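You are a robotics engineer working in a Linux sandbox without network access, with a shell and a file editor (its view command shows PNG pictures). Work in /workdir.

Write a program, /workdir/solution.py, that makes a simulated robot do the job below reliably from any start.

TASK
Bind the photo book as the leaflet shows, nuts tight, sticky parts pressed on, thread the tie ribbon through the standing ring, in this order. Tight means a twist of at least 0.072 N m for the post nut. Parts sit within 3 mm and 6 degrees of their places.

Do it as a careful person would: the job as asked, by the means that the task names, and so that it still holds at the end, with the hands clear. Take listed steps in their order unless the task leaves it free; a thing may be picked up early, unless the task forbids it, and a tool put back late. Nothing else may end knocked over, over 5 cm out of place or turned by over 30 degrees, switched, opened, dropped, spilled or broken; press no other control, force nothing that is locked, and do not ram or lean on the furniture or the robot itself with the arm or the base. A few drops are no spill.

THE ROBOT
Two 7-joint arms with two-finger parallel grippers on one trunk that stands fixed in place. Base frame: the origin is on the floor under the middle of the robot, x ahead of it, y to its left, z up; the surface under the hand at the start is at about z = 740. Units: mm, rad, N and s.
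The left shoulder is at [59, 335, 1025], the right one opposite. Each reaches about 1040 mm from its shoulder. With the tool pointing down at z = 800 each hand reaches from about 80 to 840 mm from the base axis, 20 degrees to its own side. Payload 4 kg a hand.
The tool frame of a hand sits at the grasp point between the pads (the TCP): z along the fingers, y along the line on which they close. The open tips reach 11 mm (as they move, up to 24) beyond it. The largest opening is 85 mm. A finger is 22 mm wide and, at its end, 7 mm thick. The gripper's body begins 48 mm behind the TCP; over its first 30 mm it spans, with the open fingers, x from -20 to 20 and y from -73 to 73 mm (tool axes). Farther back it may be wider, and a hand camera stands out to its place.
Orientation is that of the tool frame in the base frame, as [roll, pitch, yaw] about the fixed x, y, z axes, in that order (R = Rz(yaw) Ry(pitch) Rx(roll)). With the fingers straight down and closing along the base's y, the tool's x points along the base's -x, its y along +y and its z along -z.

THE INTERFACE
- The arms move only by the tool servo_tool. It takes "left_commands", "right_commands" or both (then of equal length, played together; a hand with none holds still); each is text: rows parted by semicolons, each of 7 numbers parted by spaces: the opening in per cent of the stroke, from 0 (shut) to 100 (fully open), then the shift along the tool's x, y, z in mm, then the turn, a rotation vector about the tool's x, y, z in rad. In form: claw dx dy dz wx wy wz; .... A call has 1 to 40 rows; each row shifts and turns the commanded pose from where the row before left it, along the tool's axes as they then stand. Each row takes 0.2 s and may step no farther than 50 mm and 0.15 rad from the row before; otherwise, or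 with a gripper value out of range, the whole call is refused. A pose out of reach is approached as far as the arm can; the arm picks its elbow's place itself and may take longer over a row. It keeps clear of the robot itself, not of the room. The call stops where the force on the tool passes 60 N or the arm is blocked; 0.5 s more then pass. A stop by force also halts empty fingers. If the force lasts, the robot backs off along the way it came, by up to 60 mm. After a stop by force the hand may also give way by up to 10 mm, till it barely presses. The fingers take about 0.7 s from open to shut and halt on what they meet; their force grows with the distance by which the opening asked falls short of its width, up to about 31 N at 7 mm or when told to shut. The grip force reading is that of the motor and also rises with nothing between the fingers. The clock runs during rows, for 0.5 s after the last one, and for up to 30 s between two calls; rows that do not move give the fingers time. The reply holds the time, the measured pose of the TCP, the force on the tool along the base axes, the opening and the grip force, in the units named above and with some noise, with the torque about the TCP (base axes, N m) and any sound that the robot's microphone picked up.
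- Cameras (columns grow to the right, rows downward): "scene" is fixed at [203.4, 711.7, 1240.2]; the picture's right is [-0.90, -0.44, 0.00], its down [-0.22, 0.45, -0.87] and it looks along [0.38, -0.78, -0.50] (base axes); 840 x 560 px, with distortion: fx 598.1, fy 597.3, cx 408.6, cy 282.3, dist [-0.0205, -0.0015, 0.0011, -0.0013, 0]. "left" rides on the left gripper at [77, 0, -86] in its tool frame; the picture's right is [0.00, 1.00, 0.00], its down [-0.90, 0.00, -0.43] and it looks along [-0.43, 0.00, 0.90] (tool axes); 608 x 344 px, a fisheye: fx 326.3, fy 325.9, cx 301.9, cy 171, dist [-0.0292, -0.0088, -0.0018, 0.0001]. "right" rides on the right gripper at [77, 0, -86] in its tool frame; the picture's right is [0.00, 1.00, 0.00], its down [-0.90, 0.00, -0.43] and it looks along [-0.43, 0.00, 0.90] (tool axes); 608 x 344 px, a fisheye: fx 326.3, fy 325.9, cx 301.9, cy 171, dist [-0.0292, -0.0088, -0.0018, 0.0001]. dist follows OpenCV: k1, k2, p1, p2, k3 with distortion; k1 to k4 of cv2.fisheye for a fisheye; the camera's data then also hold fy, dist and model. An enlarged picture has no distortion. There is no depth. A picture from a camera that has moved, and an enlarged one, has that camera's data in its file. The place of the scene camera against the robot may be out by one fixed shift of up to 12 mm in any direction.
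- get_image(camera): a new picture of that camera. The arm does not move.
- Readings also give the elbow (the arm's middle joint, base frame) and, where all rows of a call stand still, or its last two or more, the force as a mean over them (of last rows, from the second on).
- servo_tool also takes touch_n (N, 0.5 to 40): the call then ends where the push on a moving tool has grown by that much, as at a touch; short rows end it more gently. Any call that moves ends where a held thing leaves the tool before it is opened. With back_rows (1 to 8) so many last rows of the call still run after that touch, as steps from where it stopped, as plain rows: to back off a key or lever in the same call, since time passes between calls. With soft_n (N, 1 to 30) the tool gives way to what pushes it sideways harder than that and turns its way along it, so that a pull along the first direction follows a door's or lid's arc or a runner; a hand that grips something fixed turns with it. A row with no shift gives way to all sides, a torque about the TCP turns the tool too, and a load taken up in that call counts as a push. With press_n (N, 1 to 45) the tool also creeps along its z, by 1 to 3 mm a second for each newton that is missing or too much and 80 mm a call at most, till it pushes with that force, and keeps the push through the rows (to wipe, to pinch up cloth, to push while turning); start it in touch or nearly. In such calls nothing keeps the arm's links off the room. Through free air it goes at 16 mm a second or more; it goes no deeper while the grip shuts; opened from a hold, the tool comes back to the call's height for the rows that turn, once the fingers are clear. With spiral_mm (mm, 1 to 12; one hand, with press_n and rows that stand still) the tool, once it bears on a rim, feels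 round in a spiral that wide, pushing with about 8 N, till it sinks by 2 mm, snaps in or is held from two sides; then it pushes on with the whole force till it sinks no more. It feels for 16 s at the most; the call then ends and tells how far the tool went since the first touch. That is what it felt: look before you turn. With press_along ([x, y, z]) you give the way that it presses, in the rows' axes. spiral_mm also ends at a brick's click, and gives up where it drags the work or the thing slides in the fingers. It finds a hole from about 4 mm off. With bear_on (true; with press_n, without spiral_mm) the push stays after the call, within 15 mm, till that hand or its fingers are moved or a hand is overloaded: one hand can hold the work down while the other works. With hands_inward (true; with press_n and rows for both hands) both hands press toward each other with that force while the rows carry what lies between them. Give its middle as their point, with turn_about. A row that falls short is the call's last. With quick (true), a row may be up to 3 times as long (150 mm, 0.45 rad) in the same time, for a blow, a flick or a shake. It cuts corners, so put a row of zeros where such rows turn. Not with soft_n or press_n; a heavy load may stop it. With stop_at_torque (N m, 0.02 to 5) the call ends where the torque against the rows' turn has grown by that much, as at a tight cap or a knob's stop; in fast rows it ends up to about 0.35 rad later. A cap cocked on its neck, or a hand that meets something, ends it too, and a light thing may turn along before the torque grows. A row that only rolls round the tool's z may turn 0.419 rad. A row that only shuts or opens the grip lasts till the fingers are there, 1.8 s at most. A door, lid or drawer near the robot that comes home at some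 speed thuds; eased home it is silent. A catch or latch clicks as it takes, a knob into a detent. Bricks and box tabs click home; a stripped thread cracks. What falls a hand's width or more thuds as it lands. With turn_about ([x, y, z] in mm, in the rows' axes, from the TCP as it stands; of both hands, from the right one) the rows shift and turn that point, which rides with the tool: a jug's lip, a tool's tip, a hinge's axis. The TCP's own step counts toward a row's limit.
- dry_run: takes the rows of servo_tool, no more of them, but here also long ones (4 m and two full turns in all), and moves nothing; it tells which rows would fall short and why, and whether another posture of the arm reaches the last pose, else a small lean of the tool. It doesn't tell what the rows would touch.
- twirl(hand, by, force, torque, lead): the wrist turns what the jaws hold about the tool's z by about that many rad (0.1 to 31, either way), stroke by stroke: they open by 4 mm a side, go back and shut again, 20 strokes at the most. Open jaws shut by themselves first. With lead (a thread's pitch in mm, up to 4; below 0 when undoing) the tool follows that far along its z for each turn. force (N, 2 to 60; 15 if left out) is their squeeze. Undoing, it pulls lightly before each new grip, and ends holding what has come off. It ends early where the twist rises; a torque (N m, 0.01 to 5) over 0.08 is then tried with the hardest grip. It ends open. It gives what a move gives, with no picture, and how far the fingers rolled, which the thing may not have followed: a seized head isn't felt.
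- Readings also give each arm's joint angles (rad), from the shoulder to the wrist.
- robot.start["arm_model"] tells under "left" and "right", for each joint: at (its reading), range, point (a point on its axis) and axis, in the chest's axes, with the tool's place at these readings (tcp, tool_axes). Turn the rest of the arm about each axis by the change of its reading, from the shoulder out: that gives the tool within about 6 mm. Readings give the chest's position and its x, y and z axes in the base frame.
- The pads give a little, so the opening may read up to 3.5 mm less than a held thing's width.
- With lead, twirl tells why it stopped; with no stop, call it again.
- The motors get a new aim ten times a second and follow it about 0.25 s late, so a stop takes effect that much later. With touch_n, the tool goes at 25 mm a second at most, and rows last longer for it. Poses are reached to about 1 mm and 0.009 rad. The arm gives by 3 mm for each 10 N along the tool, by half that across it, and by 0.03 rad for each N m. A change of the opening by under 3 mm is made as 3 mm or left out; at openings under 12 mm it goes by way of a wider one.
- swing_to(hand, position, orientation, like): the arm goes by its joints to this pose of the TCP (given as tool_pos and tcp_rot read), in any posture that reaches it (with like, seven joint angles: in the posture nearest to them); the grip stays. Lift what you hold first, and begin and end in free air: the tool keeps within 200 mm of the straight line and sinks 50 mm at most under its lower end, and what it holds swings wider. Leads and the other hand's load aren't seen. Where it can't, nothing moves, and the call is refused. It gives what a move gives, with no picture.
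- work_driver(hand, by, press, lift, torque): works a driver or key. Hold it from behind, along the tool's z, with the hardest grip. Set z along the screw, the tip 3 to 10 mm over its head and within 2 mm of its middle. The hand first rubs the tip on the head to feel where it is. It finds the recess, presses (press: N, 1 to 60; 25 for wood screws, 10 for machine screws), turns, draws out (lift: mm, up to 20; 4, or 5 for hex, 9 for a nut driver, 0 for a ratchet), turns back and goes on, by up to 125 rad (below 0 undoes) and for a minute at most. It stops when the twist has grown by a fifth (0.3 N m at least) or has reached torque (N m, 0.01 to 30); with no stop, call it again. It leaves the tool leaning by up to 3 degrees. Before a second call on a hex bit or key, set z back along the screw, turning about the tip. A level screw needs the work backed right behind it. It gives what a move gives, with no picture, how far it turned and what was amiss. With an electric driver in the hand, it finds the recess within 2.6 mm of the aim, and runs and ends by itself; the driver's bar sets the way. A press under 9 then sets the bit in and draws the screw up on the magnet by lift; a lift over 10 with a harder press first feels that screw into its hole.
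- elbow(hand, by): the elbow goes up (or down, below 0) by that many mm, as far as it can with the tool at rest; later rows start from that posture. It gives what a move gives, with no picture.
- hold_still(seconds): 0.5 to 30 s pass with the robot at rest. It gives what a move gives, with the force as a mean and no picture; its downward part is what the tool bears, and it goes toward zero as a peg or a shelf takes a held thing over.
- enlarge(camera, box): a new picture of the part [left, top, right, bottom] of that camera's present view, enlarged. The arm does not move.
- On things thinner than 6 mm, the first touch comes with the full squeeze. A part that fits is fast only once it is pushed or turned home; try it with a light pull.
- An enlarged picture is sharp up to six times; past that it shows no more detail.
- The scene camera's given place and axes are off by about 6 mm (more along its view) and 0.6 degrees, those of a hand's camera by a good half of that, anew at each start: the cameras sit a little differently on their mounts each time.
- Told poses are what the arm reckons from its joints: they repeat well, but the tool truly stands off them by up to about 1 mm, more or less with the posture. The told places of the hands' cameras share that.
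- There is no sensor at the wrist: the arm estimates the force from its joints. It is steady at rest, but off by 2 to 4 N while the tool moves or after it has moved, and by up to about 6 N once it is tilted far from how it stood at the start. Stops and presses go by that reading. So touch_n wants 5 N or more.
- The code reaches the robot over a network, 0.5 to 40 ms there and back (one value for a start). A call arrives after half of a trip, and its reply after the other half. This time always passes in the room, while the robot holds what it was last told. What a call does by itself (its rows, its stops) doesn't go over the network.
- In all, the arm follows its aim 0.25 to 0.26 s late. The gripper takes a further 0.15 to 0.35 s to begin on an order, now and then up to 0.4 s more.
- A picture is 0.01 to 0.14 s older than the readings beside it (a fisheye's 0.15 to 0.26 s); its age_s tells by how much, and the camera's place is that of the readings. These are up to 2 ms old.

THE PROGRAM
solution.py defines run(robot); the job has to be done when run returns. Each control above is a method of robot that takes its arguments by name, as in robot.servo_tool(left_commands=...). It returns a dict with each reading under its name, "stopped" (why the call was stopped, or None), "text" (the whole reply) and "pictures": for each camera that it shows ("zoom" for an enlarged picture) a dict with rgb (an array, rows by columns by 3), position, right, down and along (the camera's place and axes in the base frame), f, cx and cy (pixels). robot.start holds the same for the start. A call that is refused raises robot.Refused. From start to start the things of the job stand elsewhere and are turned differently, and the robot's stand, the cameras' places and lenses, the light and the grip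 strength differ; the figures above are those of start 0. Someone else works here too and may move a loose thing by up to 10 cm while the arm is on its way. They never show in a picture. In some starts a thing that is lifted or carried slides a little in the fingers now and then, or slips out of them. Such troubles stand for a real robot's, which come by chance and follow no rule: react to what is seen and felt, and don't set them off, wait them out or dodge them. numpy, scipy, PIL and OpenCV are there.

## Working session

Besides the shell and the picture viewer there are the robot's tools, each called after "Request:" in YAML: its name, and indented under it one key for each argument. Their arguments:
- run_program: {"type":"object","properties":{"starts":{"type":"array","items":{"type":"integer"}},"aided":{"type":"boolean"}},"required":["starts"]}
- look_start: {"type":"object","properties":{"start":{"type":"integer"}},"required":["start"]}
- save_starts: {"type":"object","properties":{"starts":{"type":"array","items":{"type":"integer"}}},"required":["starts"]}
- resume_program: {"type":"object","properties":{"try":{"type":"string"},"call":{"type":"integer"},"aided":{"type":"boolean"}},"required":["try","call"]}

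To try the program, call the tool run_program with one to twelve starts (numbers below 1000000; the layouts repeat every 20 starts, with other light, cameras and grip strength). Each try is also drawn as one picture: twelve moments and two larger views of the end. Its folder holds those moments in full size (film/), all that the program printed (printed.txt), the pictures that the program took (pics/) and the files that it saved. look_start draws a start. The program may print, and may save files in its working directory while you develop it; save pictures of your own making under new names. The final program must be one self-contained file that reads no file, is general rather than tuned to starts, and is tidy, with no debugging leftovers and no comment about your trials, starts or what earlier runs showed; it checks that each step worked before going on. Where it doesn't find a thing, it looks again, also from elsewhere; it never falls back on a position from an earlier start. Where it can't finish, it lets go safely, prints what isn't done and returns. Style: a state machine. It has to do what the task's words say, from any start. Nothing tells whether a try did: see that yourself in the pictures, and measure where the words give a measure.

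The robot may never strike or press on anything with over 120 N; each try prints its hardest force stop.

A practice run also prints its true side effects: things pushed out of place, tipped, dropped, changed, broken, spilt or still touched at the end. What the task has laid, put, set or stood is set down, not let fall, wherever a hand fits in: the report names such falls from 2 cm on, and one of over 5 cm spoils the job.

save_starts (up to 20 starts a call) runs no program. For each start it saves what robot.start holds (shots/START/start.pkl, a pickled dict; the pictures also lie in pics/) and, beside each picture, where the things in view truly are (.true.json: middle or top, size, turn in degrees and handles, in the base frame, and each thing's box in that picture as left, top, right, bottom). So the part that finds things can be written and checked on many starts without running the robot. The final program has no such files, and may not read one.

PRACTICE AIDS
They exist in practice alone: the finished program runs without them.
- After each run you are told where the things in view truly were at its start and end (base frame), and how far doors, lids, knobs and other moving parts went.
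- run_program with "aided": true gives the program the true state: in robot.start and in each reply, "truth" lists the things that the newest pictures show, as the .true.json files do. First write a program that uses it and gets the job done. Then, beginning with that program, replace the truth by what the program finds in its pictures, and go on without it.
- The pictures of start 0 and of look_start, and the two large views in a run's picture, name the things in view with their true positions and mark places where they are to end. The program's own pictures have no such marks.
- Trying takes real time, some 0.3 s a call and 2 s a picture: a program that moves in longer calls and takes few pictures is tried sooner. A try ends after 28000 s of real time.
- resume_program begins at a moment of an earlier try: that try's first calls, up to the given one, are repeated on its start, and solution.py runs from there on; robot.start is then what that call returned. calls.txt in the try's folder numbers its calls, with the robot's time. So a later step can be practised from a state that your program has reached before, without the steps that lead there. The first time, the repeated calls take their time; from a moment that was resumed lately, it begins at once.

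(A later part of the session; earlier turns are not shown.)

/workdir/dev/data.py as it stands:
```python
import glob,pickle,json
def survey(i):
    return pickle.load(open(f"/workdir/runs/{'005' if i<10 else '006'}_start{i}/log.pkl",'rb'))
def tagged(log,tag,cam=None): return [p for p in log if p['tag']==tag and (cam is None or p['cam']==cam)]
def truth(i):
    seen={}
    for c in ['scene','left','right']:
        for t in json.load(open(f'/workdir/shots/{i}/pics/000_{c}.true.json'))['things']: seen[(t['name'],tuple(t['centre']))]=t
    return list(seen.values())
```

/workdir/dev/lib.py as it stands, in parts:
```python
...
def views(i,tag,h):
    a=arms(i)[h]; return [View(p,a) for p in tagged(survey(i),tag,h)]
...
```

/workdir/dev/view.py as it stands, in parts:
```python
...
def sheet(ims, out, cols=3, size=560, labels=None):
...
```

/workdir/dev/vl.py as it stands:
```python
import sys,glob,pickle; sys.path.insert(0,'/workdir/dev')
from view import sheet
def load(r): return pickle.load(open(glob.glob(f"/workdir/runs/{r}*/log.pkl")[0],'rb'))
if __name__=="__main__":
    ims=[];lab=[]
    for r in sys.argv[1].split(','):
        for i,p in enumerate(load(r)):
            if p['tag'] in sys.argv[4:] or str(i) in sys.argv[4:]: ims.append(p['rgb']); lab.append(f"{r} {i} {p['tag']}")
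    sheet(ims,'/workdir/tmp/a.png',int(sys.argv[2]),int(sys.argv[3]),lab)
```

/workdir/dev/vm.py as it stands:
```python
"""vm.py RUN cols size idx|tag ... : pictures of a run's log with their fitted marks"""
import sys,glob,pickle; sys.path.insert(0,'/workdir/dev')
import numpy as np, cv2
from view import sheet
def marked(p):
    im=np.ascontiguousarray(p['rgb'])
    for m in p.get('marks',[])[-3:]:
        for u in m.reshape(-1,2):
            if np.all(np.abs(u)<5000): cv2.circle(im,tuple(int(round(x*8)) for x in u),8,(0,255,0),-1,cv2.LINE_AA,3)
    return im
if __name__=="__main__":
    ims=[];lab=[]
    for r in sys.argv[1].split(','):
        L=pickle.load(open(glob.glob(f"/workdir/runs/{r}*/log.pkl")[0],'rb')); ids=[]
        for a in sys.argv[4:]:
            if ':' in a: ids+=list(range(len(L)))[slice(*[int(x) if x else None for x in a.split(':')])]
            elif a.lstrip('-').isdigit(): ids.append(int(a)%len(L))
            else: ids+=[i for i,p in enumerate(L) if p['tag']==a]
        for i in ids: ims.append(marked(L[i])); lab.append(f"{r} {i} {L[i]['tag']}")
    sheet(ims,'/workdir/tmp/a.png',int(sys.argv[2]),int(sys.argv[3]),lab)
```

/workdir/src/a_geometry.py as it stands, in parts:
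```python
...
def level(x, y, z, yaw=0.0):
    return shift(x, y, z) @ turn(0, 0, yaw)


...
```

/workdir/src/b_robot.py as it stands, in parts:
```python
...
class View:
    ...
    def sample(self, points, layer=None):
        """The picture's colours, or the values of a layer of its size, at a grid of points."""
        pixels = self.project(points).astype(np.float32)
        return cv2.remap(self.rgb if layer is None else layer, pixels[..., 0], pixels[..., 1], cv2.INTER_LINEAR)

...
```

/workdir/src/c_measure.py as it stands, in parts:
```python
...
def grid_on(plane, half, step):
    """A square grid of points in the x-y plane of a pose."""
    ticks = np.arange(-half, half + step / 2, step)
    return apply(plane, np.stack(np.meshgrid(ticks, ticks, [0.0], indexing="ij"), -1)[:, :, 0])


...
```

Request:
run_program:
  starts: [0]
  aided: true

```text
start 0: the program ran to its end; ended at 450 s after 241 calls; force stops 0; side effects: none; picture: runs/034_start0/film.png
truly, at the start (base frame, mm): green cover tag middle [432.0, -393.0, 763.0], turned -88.0 degrees; back cover middle [407.0, -430.0, 771.0], turned 132.0 degrees; blue photo page middle [443.0, 150.0, 756.0], turned -92.0 degrees; spacer strip middle [514.0, -208.0, 755.0], turned -89.0 degrees; yellow photo page middle [527.0, 279.0, 756.0], turned -89.0 degrees; spacer strip middle [515.0, -256.0, 755.0], turned -89.0 degrees; purple photo page middle [360.0, 151.0, 756.0], turned -88.0 degrees; spacer strip middle [515.0, -304.0, 755.0], turned -89.0 degrees; orange photo page middle [526.0, 149.0, 756.0], turned -91.0 degrees; spacer strip middle [516.0, -352.0, 755.0], turned -89.0 degrees; teal photo page middle [361.0, 281.0, 756.0], turned -89.0 degrees; spacer strip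 middle [516.0, -400.0, 755.0], turned -91.0 degrees; front cover middle [444.0, 280.0, 755.0], turned -90.0 degrees; white cover tag middle [348.0, -220.0, 755.0], turned -89.0 degrees; heart sticker middle [350.0, -297.0, 756.0], turned -89.0 degrees; standing ring middle [507.0, -439.0, 754.0], turned 33.0 degrees
truly, at the end (base frame, mm): green cover tag middle [432.0, -393.0, 763.0], turned -88.0 degrees; back cover middle [407.0, -430.0, 771.0], turned 132.0 degrees; blue photo page middle [443.0, 150.0, 756.0], turned -92.0 degrees; spacer strip middle [514.0, -208.0, 755.0], turned -89.0 degrees; yellow photo page middle [527.0, 279.0, 756.0], turned -89.0 degrees; spacer strip middle [515.0, -256.0, 755.0], turned -89.0 degrees; purple photo page middle [360.0, 151.0, 756.0], turned -88.0 degrees; spacer strip middle [515.0, -304.0, 755.0], turned -89.0 degrees; orange photo page middle [526.0, 149.0, 756.0], turned -91.0 degrees; spacer strip middle [516.0, -352.0, 755.0], turned -89.0 degrees; teal photo page middle [361.0, 281.0, 756.0], turned -89.0 degrees; spacer strip middle [516.0, -400.0, 755.0], turned -91.0 degrees; front cover middle [444.0, 280.0, 755.0], turned -90.0 degrees; white cover tag middle [348.0, -220.0, 755.0], turned -89.0 degrees; heart sticker middle [350.0, -297.0, 756.0], turned -89.0 degrees; standing ring middle [507.0, -439.0, 754.0], turned 33.0 degrees
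```

```bash
cd /workdir; grep -v STOP runs/034*/out.txt | cut -c1-200; python dev/vm.py 034 6 320 0:
```

```text
0 0 633.4000000000008 [-63.2  -63.24 -63.22]
[657.25 -63.21 740.28]
shut right t 39.6 [668.7 -62.3 764.6] F [-0.2, 0.2, 5.0] w 0.0 g 23.5 None
[657.82 -62.27 740.55]
0 1 627.4000000000008 [-74.99 -76.84 -81.87]
[652.05 -76.48 741.92]
shut right t 86.1 [663.9 -74.3 765. ] F [0.5, 0.9, 7.9] w 0.0 g 26.4 None
[653.19 -74.24 740.87]
6 0 631.8000000000009 [-87.57 -88.31 -87.91]
[655.45 -88.29 740.29]
shut right t 134.1 [663.9 -88.9 765. ] F [2.2, -1.0, 6.0] w 0.0 g 13.6 None
[655.5  -88.89 739.97]
6 1 624.2000000000007 [-75.96 -82.08 -81.67]
[649.35 -82.27 741.29]
shut right t 179.4 [659.  -83.3 765.3] F [-1.4, -1.5, 8.4] w 0.0 g 25.3 None
[650.63 -83.43 740.26]
12 0 618.6000000000006 [-69.61 -77.18 -78.45]
[642.82 -77.14 740.64]
shut right t 222.0 [648.9 -77.3 765.8] F [1.4, -0.9, 5.8] w 0.0 g 25.2 None
[643.17 -77.24 740.03]
12 1 619.0000000000007 [-70.41 -73.64 -75.43]
[643.19 -73.93 740.15]
shut right t 265.1 [651.  -74.3 765.7] F [0.0, -1.3, 7.8] w 0.0 g 25.3 None
[645.19 -74.26 739.95]
16 0 617.8000000000006 [-75.29 -77.69 -78.04]
[641.78 -76.94 740.81]
shut right t 306.1 [646.1 -77.3 766. ] F [-0.8, -0.9, 4.7] w 0.0 g 25.2 None
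[642.19 -77.26 739.89]
16 1 619.0000000000007 [-76.02 -80.51 -81.24]
[643.73 -80.78 740.4 ]
shut right t 346.4 [649.6 -81.1 766.1] F [-1.1, -3.8, 8.5] w 0.0 g 25.3 None
[645.82 -81.05 739.97]
20 0 617.8000000000006 [-78.69 -81.96 -82.79]
[642.04 -82.2  740.2 ]
shut right t 385.7 [644.3 -81.3 766.5] F [0.0, -0.6, 5.8] w 0.0 g 26.1 None
[642.12 -81.3  740.19]
20 1 618.6000000000006 [-77.27 -85.14 -84.12]
[642.92 -84.64 740.88]
shut right t 425.2 [646.2 -85.3 766.3] F [-2.3, -0.7, 7.1] w 0.0 g 25.5 None
[644.12 -85.34 739.98]
```

View /workdir/tmp/a.png

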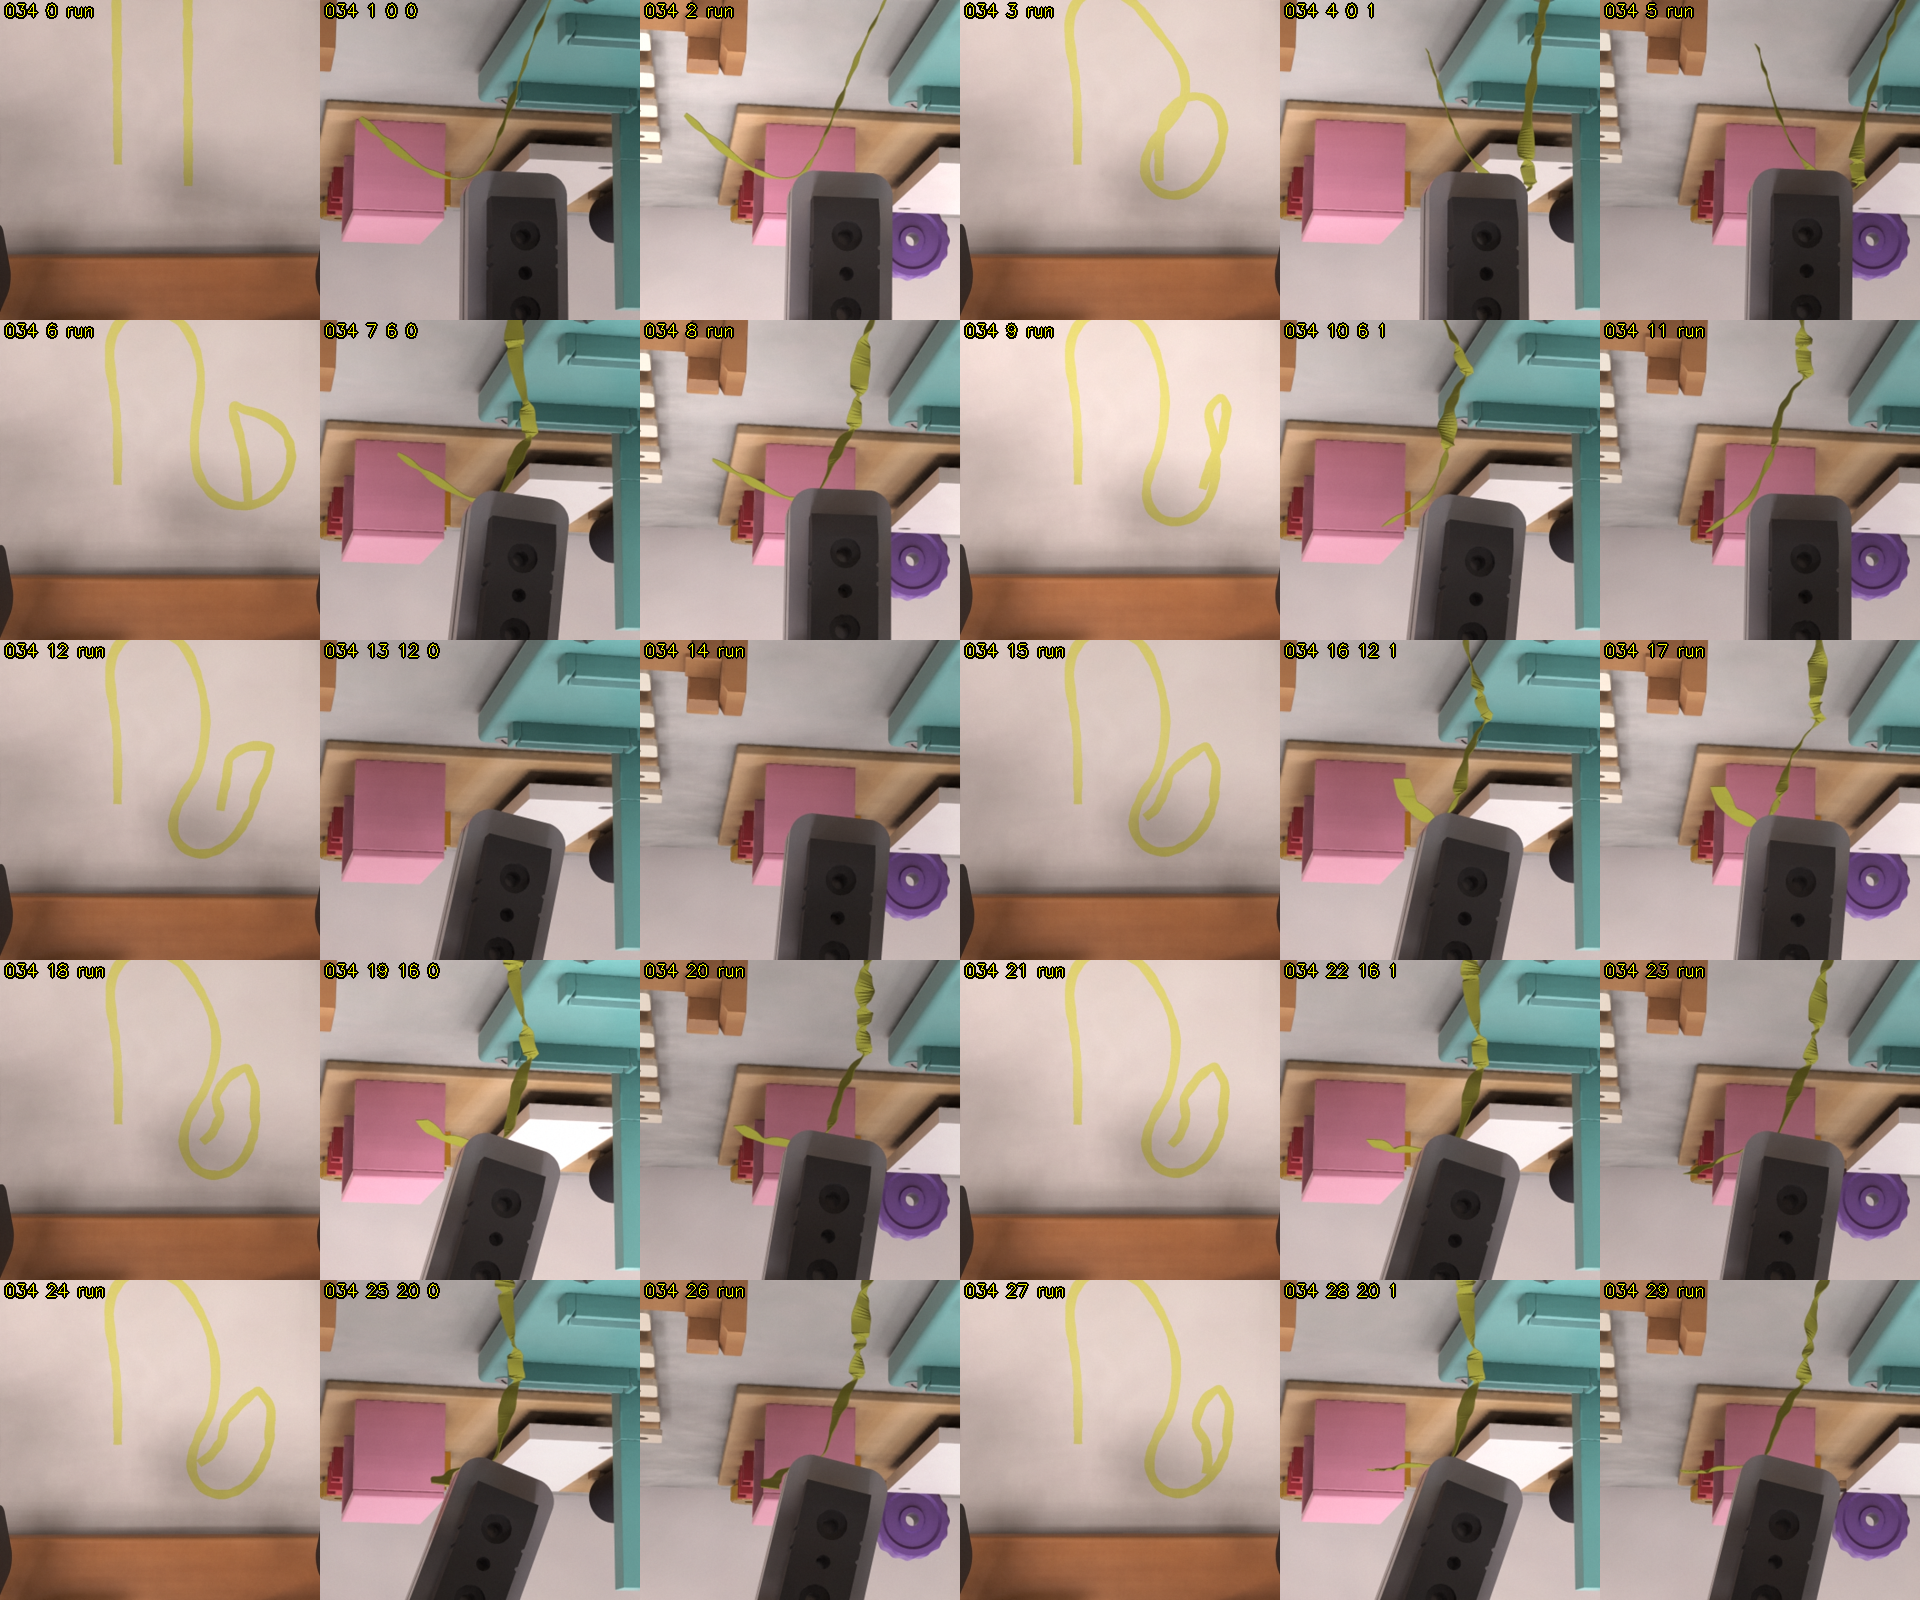

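```bash
cd /workdir
cat > tmp/c1.py <<'E'
exec(open('/workdir/dev/lib.py').read())
import collections
S=collections.defaultdict(list)
def med(v,P,r=2): return np.median(v.sample(grid_on(level(*P),r,0.5)).reshape(-1,3),0)
for i in range(20):
    T={t['name']:t for t in truth(i)}
    H=np.array(T['heart sticker']['centre']); J=H+[165,248,0]
    for h in ('left','right'):
        v=views(i,'cal',h)[3]
        if h=='right':
            W=med(v,(H[0]+215,H[1]+80,740),8)
            items={'heart':(H[0],H[1],758),'wood':(H[0]+125,H[1],746),'spacer':(H[0]+165,H[1]+42,757),'jig':(J[0]-60,J[1]-88,752)}
            g=T.get('green cover tag')
            if g and i not in (0,6,9,15): items['green']=(g['centre'][0]+14,g['centre'][1]-17,755.5); items['glue']=(g['centre'][0],g['centre'][1]+12,755.5)
            if 'back cover' in T: items['back']=(*T['back cover']['centre'][:2],757)
            if 'standing ring' in T: items['ring']=(*T['standing ring']['centre'][:2],T['standing ring']['centre'][2]-8)
            if i in (0,2,5,9,10,12,15,17): items['white']=(H[0],H[1]+85,756)
        else:
            B=np.array(T['blue photo page']['centre']); W=med(v,(J[0]-83,J[1]+105,740),4)
            items={n.split()[0]:(T[n]['centre'][0],T[n]['centre'][1]+46,756) for n in T if 'page' in n or n=='front cover'}
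        S['table'+h].append(np.r_[np.log((W[[0,2]]+8)/(W[1]+8)),W.max()/100])
        for n,P in items.items():
            c=med(v,P,7 if n in('ring','back','white') else 2.5); q=np.log((c+8)/(W+8)); S[n].append([q[0]-q[1],q[2]-q[1],q[1]])
for n,a in S.items():
    a=np.array(a); print(n.ljust(10),len(a),'min',a.min(0),'med',np.median(a,0),'max',a.max(0))
for n in ('tableright','back','wood','jig','ring','front'): print(n); print(np.array(S[n]).T)
E
python tmp/c1.py; python dev/vl.py 005_start0,005_start8,006_start16,006_start17 4 470 jig ribbon
```

```text
tableleft  20 min [ 0.   -0.25  0.  ] med [ 0.07 -0.04  1.5 ] max [0.18 0.01 2.02]
blue       20 min [-0.31  0.17 -0.1 ] med [-0.24  0.26  0.15] max [-0.15  0.41  3.22]
yellow     20 min [-0.09 -0.67  0.22] med [ 0.04 -0.54  0.47] max [ 0.16 -0.37  3.47]
purple     20 min [ 0.12  0.31 -0.3 ] med [ 0.19  0.4  -0.06] max [0.26 0.55 3.03]
orange     20 min [ 0.22 -0.47 -0.1 ] med [ 0.34 -0.39  0.13] max [ 0.44 -0.25  3.22]
teal       20 min [-0.73 -0.04 -0.06] med [-0.65  0.05  0.17] max [-0.56  0.2   3.18]
front      20 min [0.02 0.04 0.03] med [0.2  0.13 0.33] max [0.35 0.28 3.34]
tableright 20 min [-0.04 -0.09  1.4 ] med [ 0.05 -0.05  2.11] max [0.18 0.05 2.55]
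heart      20 min [ 0.89  0.15 -0.96] med [ 0.93  0.18 -0.94] max [ 0.95  0.19 -0.91]
wood       20 min [ 0.09 -0.21 -0.14] med [ 0.14 -0.19 -0.08] max [ 0.15 -0.18 -0.07]
spacer     20 min [-0.05 -0.25 -0.82] med [ 0.03 -0.07  0.12] max [ 0.17 -0.    0.15]
jig        20 min [ 0.   -0.32 -1.2 ] med [ 0.23 -0.23 -0.21] max [ 0.29  0.01 -0.08]
back       20 min [-0.03  0.08 -0.13] med [0.16 0.1  0.02] max [0.21 0.11 0.05]
ring       20 min [ 0.02 -0.63 -0.49] med [ 0.11 -0.56 -0.22] max [ 0.15 -0.26  0.09]
white      8 min [-0.14  0.02  0.08] med [0.01 0.06 0.14] max [0.05 0.07 0.18]
green      16 min [-0.31 -0.25 -0.18] med [-0.28 -0.23 -0.13] max [-0.22 -0.21 -0.1 ]
glue       16 min [-0.08 -0.05  0.04] med [ 0.03 -0.05  0.09] max [ 0.04 -0.    0.14]
tableright
[[ 0.1   0.03  0.08  0.09  0.04  0.09  0.05  0.08  0.04  0.06 -0.04  0.07 -0.03 -0.    0.08  0.07  0.04  0.18  0.05  0.05]
 [-0.03 -0.06 -0.09 -0.07 -0.07 -0.04 -0.04 -0.06 -0.08 -0.05  0.04 -0.06  0.05  0.02 -0.05 -0.07 -0.07 -0.09 -0.02 -0.03]
 [ 2.19  1.54  1.84  1.92  2.24  2.18  1.77  2.05  2.28  2.01  1.82  2.1   2.2   1.4   1.7   2.26  2.55  2.54  2.12  2.22]]
back
[[ 0.21  0.2   0.16  0.19  0.1   0.13  0.21  0.16  0.01  0.2   0.2   0.14  0.12  0.21  0.2   0.19  0.01 -0.03  0.14  0.05]
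 [ 0.09  0.11  0.11  0.11  0.1   0.11  0.1   0.11  0.09  0.1   0.1   0.11  0.08  0.1   0.11  0.1   0.08  0.09  0.11  0.08]
 [-0.13  0.05  0.03 -0.01  0.03  0.03 -0.09  0.03  0.01 -0.13 -0.03  0.05  0.02 -0.05  0.03 -0.11 -0.01  0.04  0.04  0.03]]
wood
[[ 0.14  0.15  0.14  0.14  0.14  0.14  0.15  0.15  0.09  0.14  0.15  0.15  0.14  0.15  0.15  0.13  0.12  0.1   0.14  0.12]
 [-0.19 -0.21 -0.2  -0.2  -0.19 -0.19 -0.2  -0.19 -0.18 -0.19 -0.2  -0.19 -0.18 -0.21 -0.21 -0.19 -0.18 -0.19 -0.19 -0.19]
 [-0.07 -0.09 -0.08 -0.09 -0.12 -0.09 -0.07 -0.08 -0.07 -0.08 -0.14 -0.07 -0.11 -0.08 -0.08 -0.07 -0.12 -0.1  -0.07 -0.08]]
jig
[[ 0.23  0.1   0.22  0.24  0.    0.23  0.23  0.23  0.17  0.24  0.29  0.23  0.23  0.26  0.    0.22  0.05  0.21  0.23  0.22]
 [-0.23 -0.   -0.22 -0.27  0.01 -0.24 -0.24 -0.24 -0.21 -0.23 -0.32 -0.24 -0.22 -0.24 -0.02 -0.23 -0.01 -0.21 -0.23 -0.22]
 [-0.22 -1.2  -0.21 -0.24 -0.08 -0.2  -0.23 -0.19 -0.16 -0.25 -0.49 -0.17 -0.26 -0.31 -0.63 -0.18 -0.13 -0.2  -0.18 -0.19]]
ring
[[ 0.12  0.11  0.13  0.12  0.11  0.13  0.11  0.07  0.11  0.11  0.11  0.11  0.11  0.13  0.12  0.02  0.15  0.13  0.05  0.12]
 [-0.6  -0.56 -0.63 -0.5  -0.46 -0.49 -0.48 -0.26 -0.5  -0.6  -0.61 -0.54 -0.55 -0.57 -0.57 -0.26 -0.6  -0.58 -0.41 -0.58]
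 [-0.27 -0.17 -0.43 -0.35 -0.23 -0.49 -0.09 -0.09 -0.16 -0.18 -0.13 -0.19 -0.36 -0.29 -0.27  0.09 -0.22 -0.23 -0.2  -0.25]]
front
[[0.06 0.17 0.14 0.22 0.15 0.22 0.22 0.27 0.02 0.18 0.22 0.2  0.16 0.25 0.35 0.2  0.22 0.28 0.07 0.12]
 [0.11 0.25 0.28 0.14 0.04 0.13 0.13 0.12 0.13 0.13 0.13 0.11 0.11 0.12 0.06 0.15 0.04 0.16 0.13 0.06]
 [0.33 0.98 0.33 0.22 3.34 0.2  0.11 0.15 0.21 0.14 0.4  3.01 0.1  0.39 3.04 0.05 3.26 0.03 0.9  3.33]]
```

View /workdir/tmp/a.png

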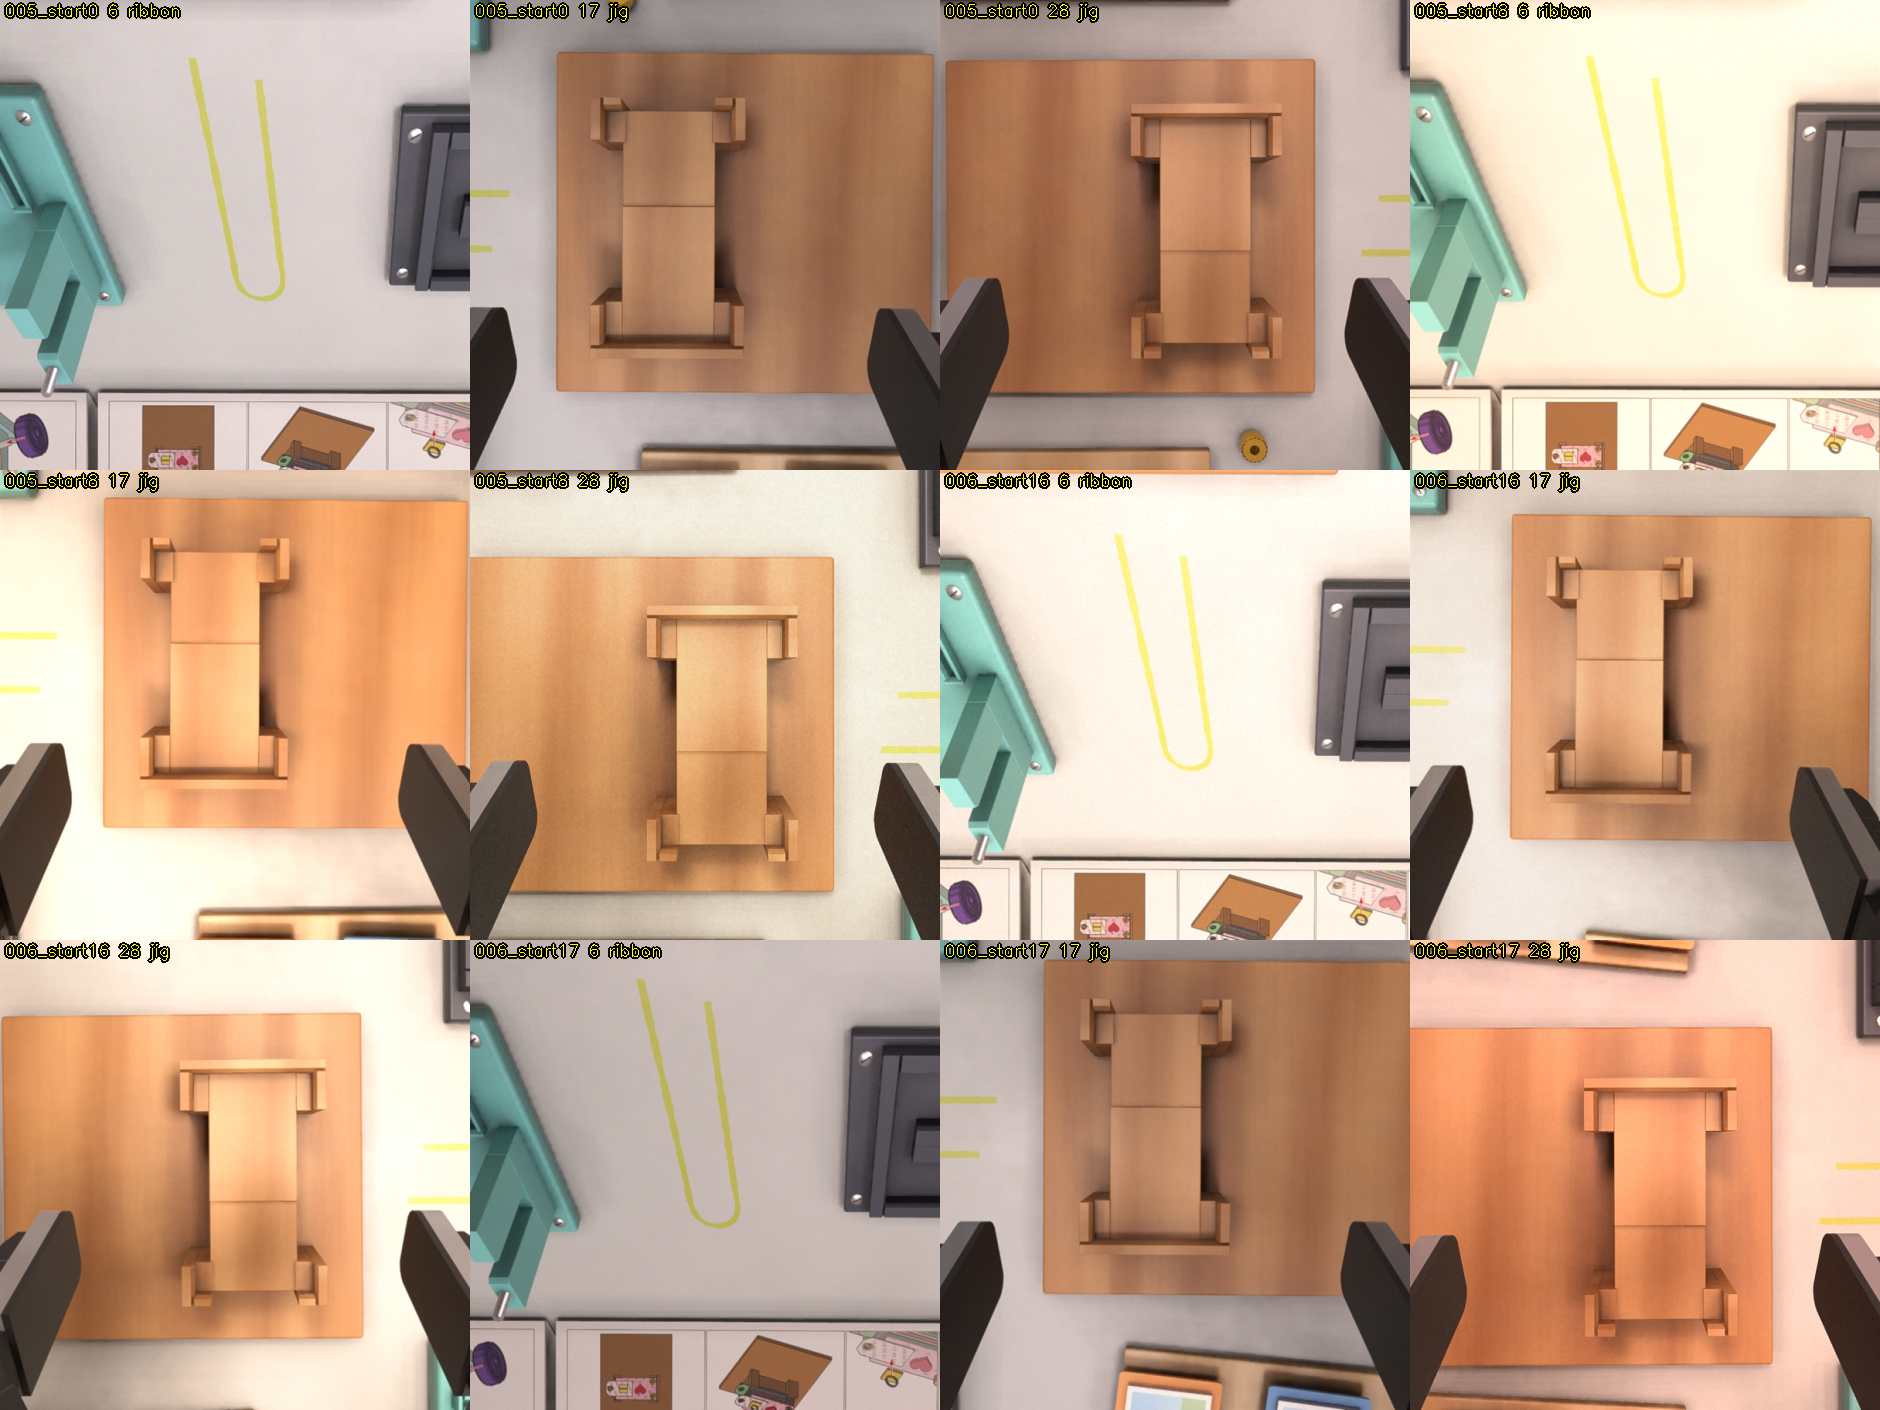

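```bash
cd /workdir; cat > tmp/c2.py <<'E'
exec(open('/workdir/dev/lib.py').read())
def logs(c): return np.log(c+8)
def chroma(c):
    l=logs(c); return l[...,[0,2]]-l[...,[1]]
def white_of(v):
    c=cv2.blur(v.rgb,(5,5))[::4,::4].reshape(-1,3); c=c[(c.max(1)<248)&(c.min(1)>70)]
    q=chroma(c); q=q[(abs(q[:,0]-0.06)<0.2)&(abs(q[:,1]+0.02)<0.14)]
    h,x,y=np.histogram2d(*q.T,bins=40); i,j=np.unravel_index(ndimage.gaussian_filter(h,1).argmax(),h.shape)
    return np.median(q[np.linalg.norm(q-(x[i],y[j]),axis=1)<0.03],0)
if __name__=="__main__":
  ims=[];lab=[]
  for i in (0,8,13,17,16,10):
    vs=views(i,'cal','right'); W=white_of(vs[3]); print(i,W,[white_of(v) for v in vs])
    v=vs[3]; q=chroma(cv2.GaussianBlur(v.rgb,(0,0),1))-W
    ims+=[v.rgb.astype(np.uint8),np.clip(128+q[...,0]*250,0,255).astype(np.uint8),np.clip(180+q[...,1]*250,0,255).astype(np.uint8)]; lab+=[i,'u','v']
  sheet(ims,'/workdir/tmp/a.png',6,320,lab)
E
python tmp/c2.py
```

```text
0 [ 0.1  -0.03] [array([ 0.1 , -0.04], dtype=float32), array([ 0.1 , -0.04], dtype=float32), array([ 0.1 , -0.04], dtype=float32), array([ 0.1 , -0.03], dtype=float32), array([ 0.1 , -0.03], dtype=float32), array([ 0.1 , -0.04], dtype=float32)]
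8 [ 0.07 -0.1 ] [array([ 0.07, -0.1 ], dtype=float32), array([ 0.07, -0.1 ], dtype=float32), array([ 0.07, -0.1 ], dtype=float32), array([ 0.07, -0.1 ], dtype=float32), array([ 0.07, -0.1 ], dtype=float32), array([ 0.07, -0.1 ], dtype=float32)]
13 [0.01 0.02] [array([0.01, 0.02], dtype=float32), array([0.01, 0.02], dtype=float32), array([0.01, 0.02], dtype=float32), array([0.01, 0.02], dtype=float32), array([0.01, 0.02], dtype=float32), array([0.01, 0.02], dtype=float32)]
17 [ 0.21 -0.1 ] [array([ 0.21, -0.1 ], dtype=float32), array([ 0.21, -0.1 ], dtype=float32), array([ 0.21, -0.11], dtype=float32), array([ 0.21, -0.1 ], dtype=float32), array([ 0.21, -0.11], dtype=float32), array([ 0.21, -0.1 ], dtype=float32)]
16 [ 0.1  -0.09] [array([ 0.1 , -0.09], dtype=float32), array([ 0.1 , -0.09], dtype=float32), array([ 0.1 , -0.09], dtype=float32), array([ 0.1 , -0.09], dtype=float32), array([ 0.1 , -0.09], dtype=float32), array([ 0.1, -0.1], dtype=float32)]
10 [-0.03  0.04] [array([-0.03,  0.04], dtype=float32), array([-0.03,  0.03], dtype=float32), array([-0.03,  0.03], dtype=float32), array([-0.03,  0.04], dtype=float32), array([-0.03,  0.04], dtype=float32), array([-0.03,  0.03], dtype=float32)]
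```

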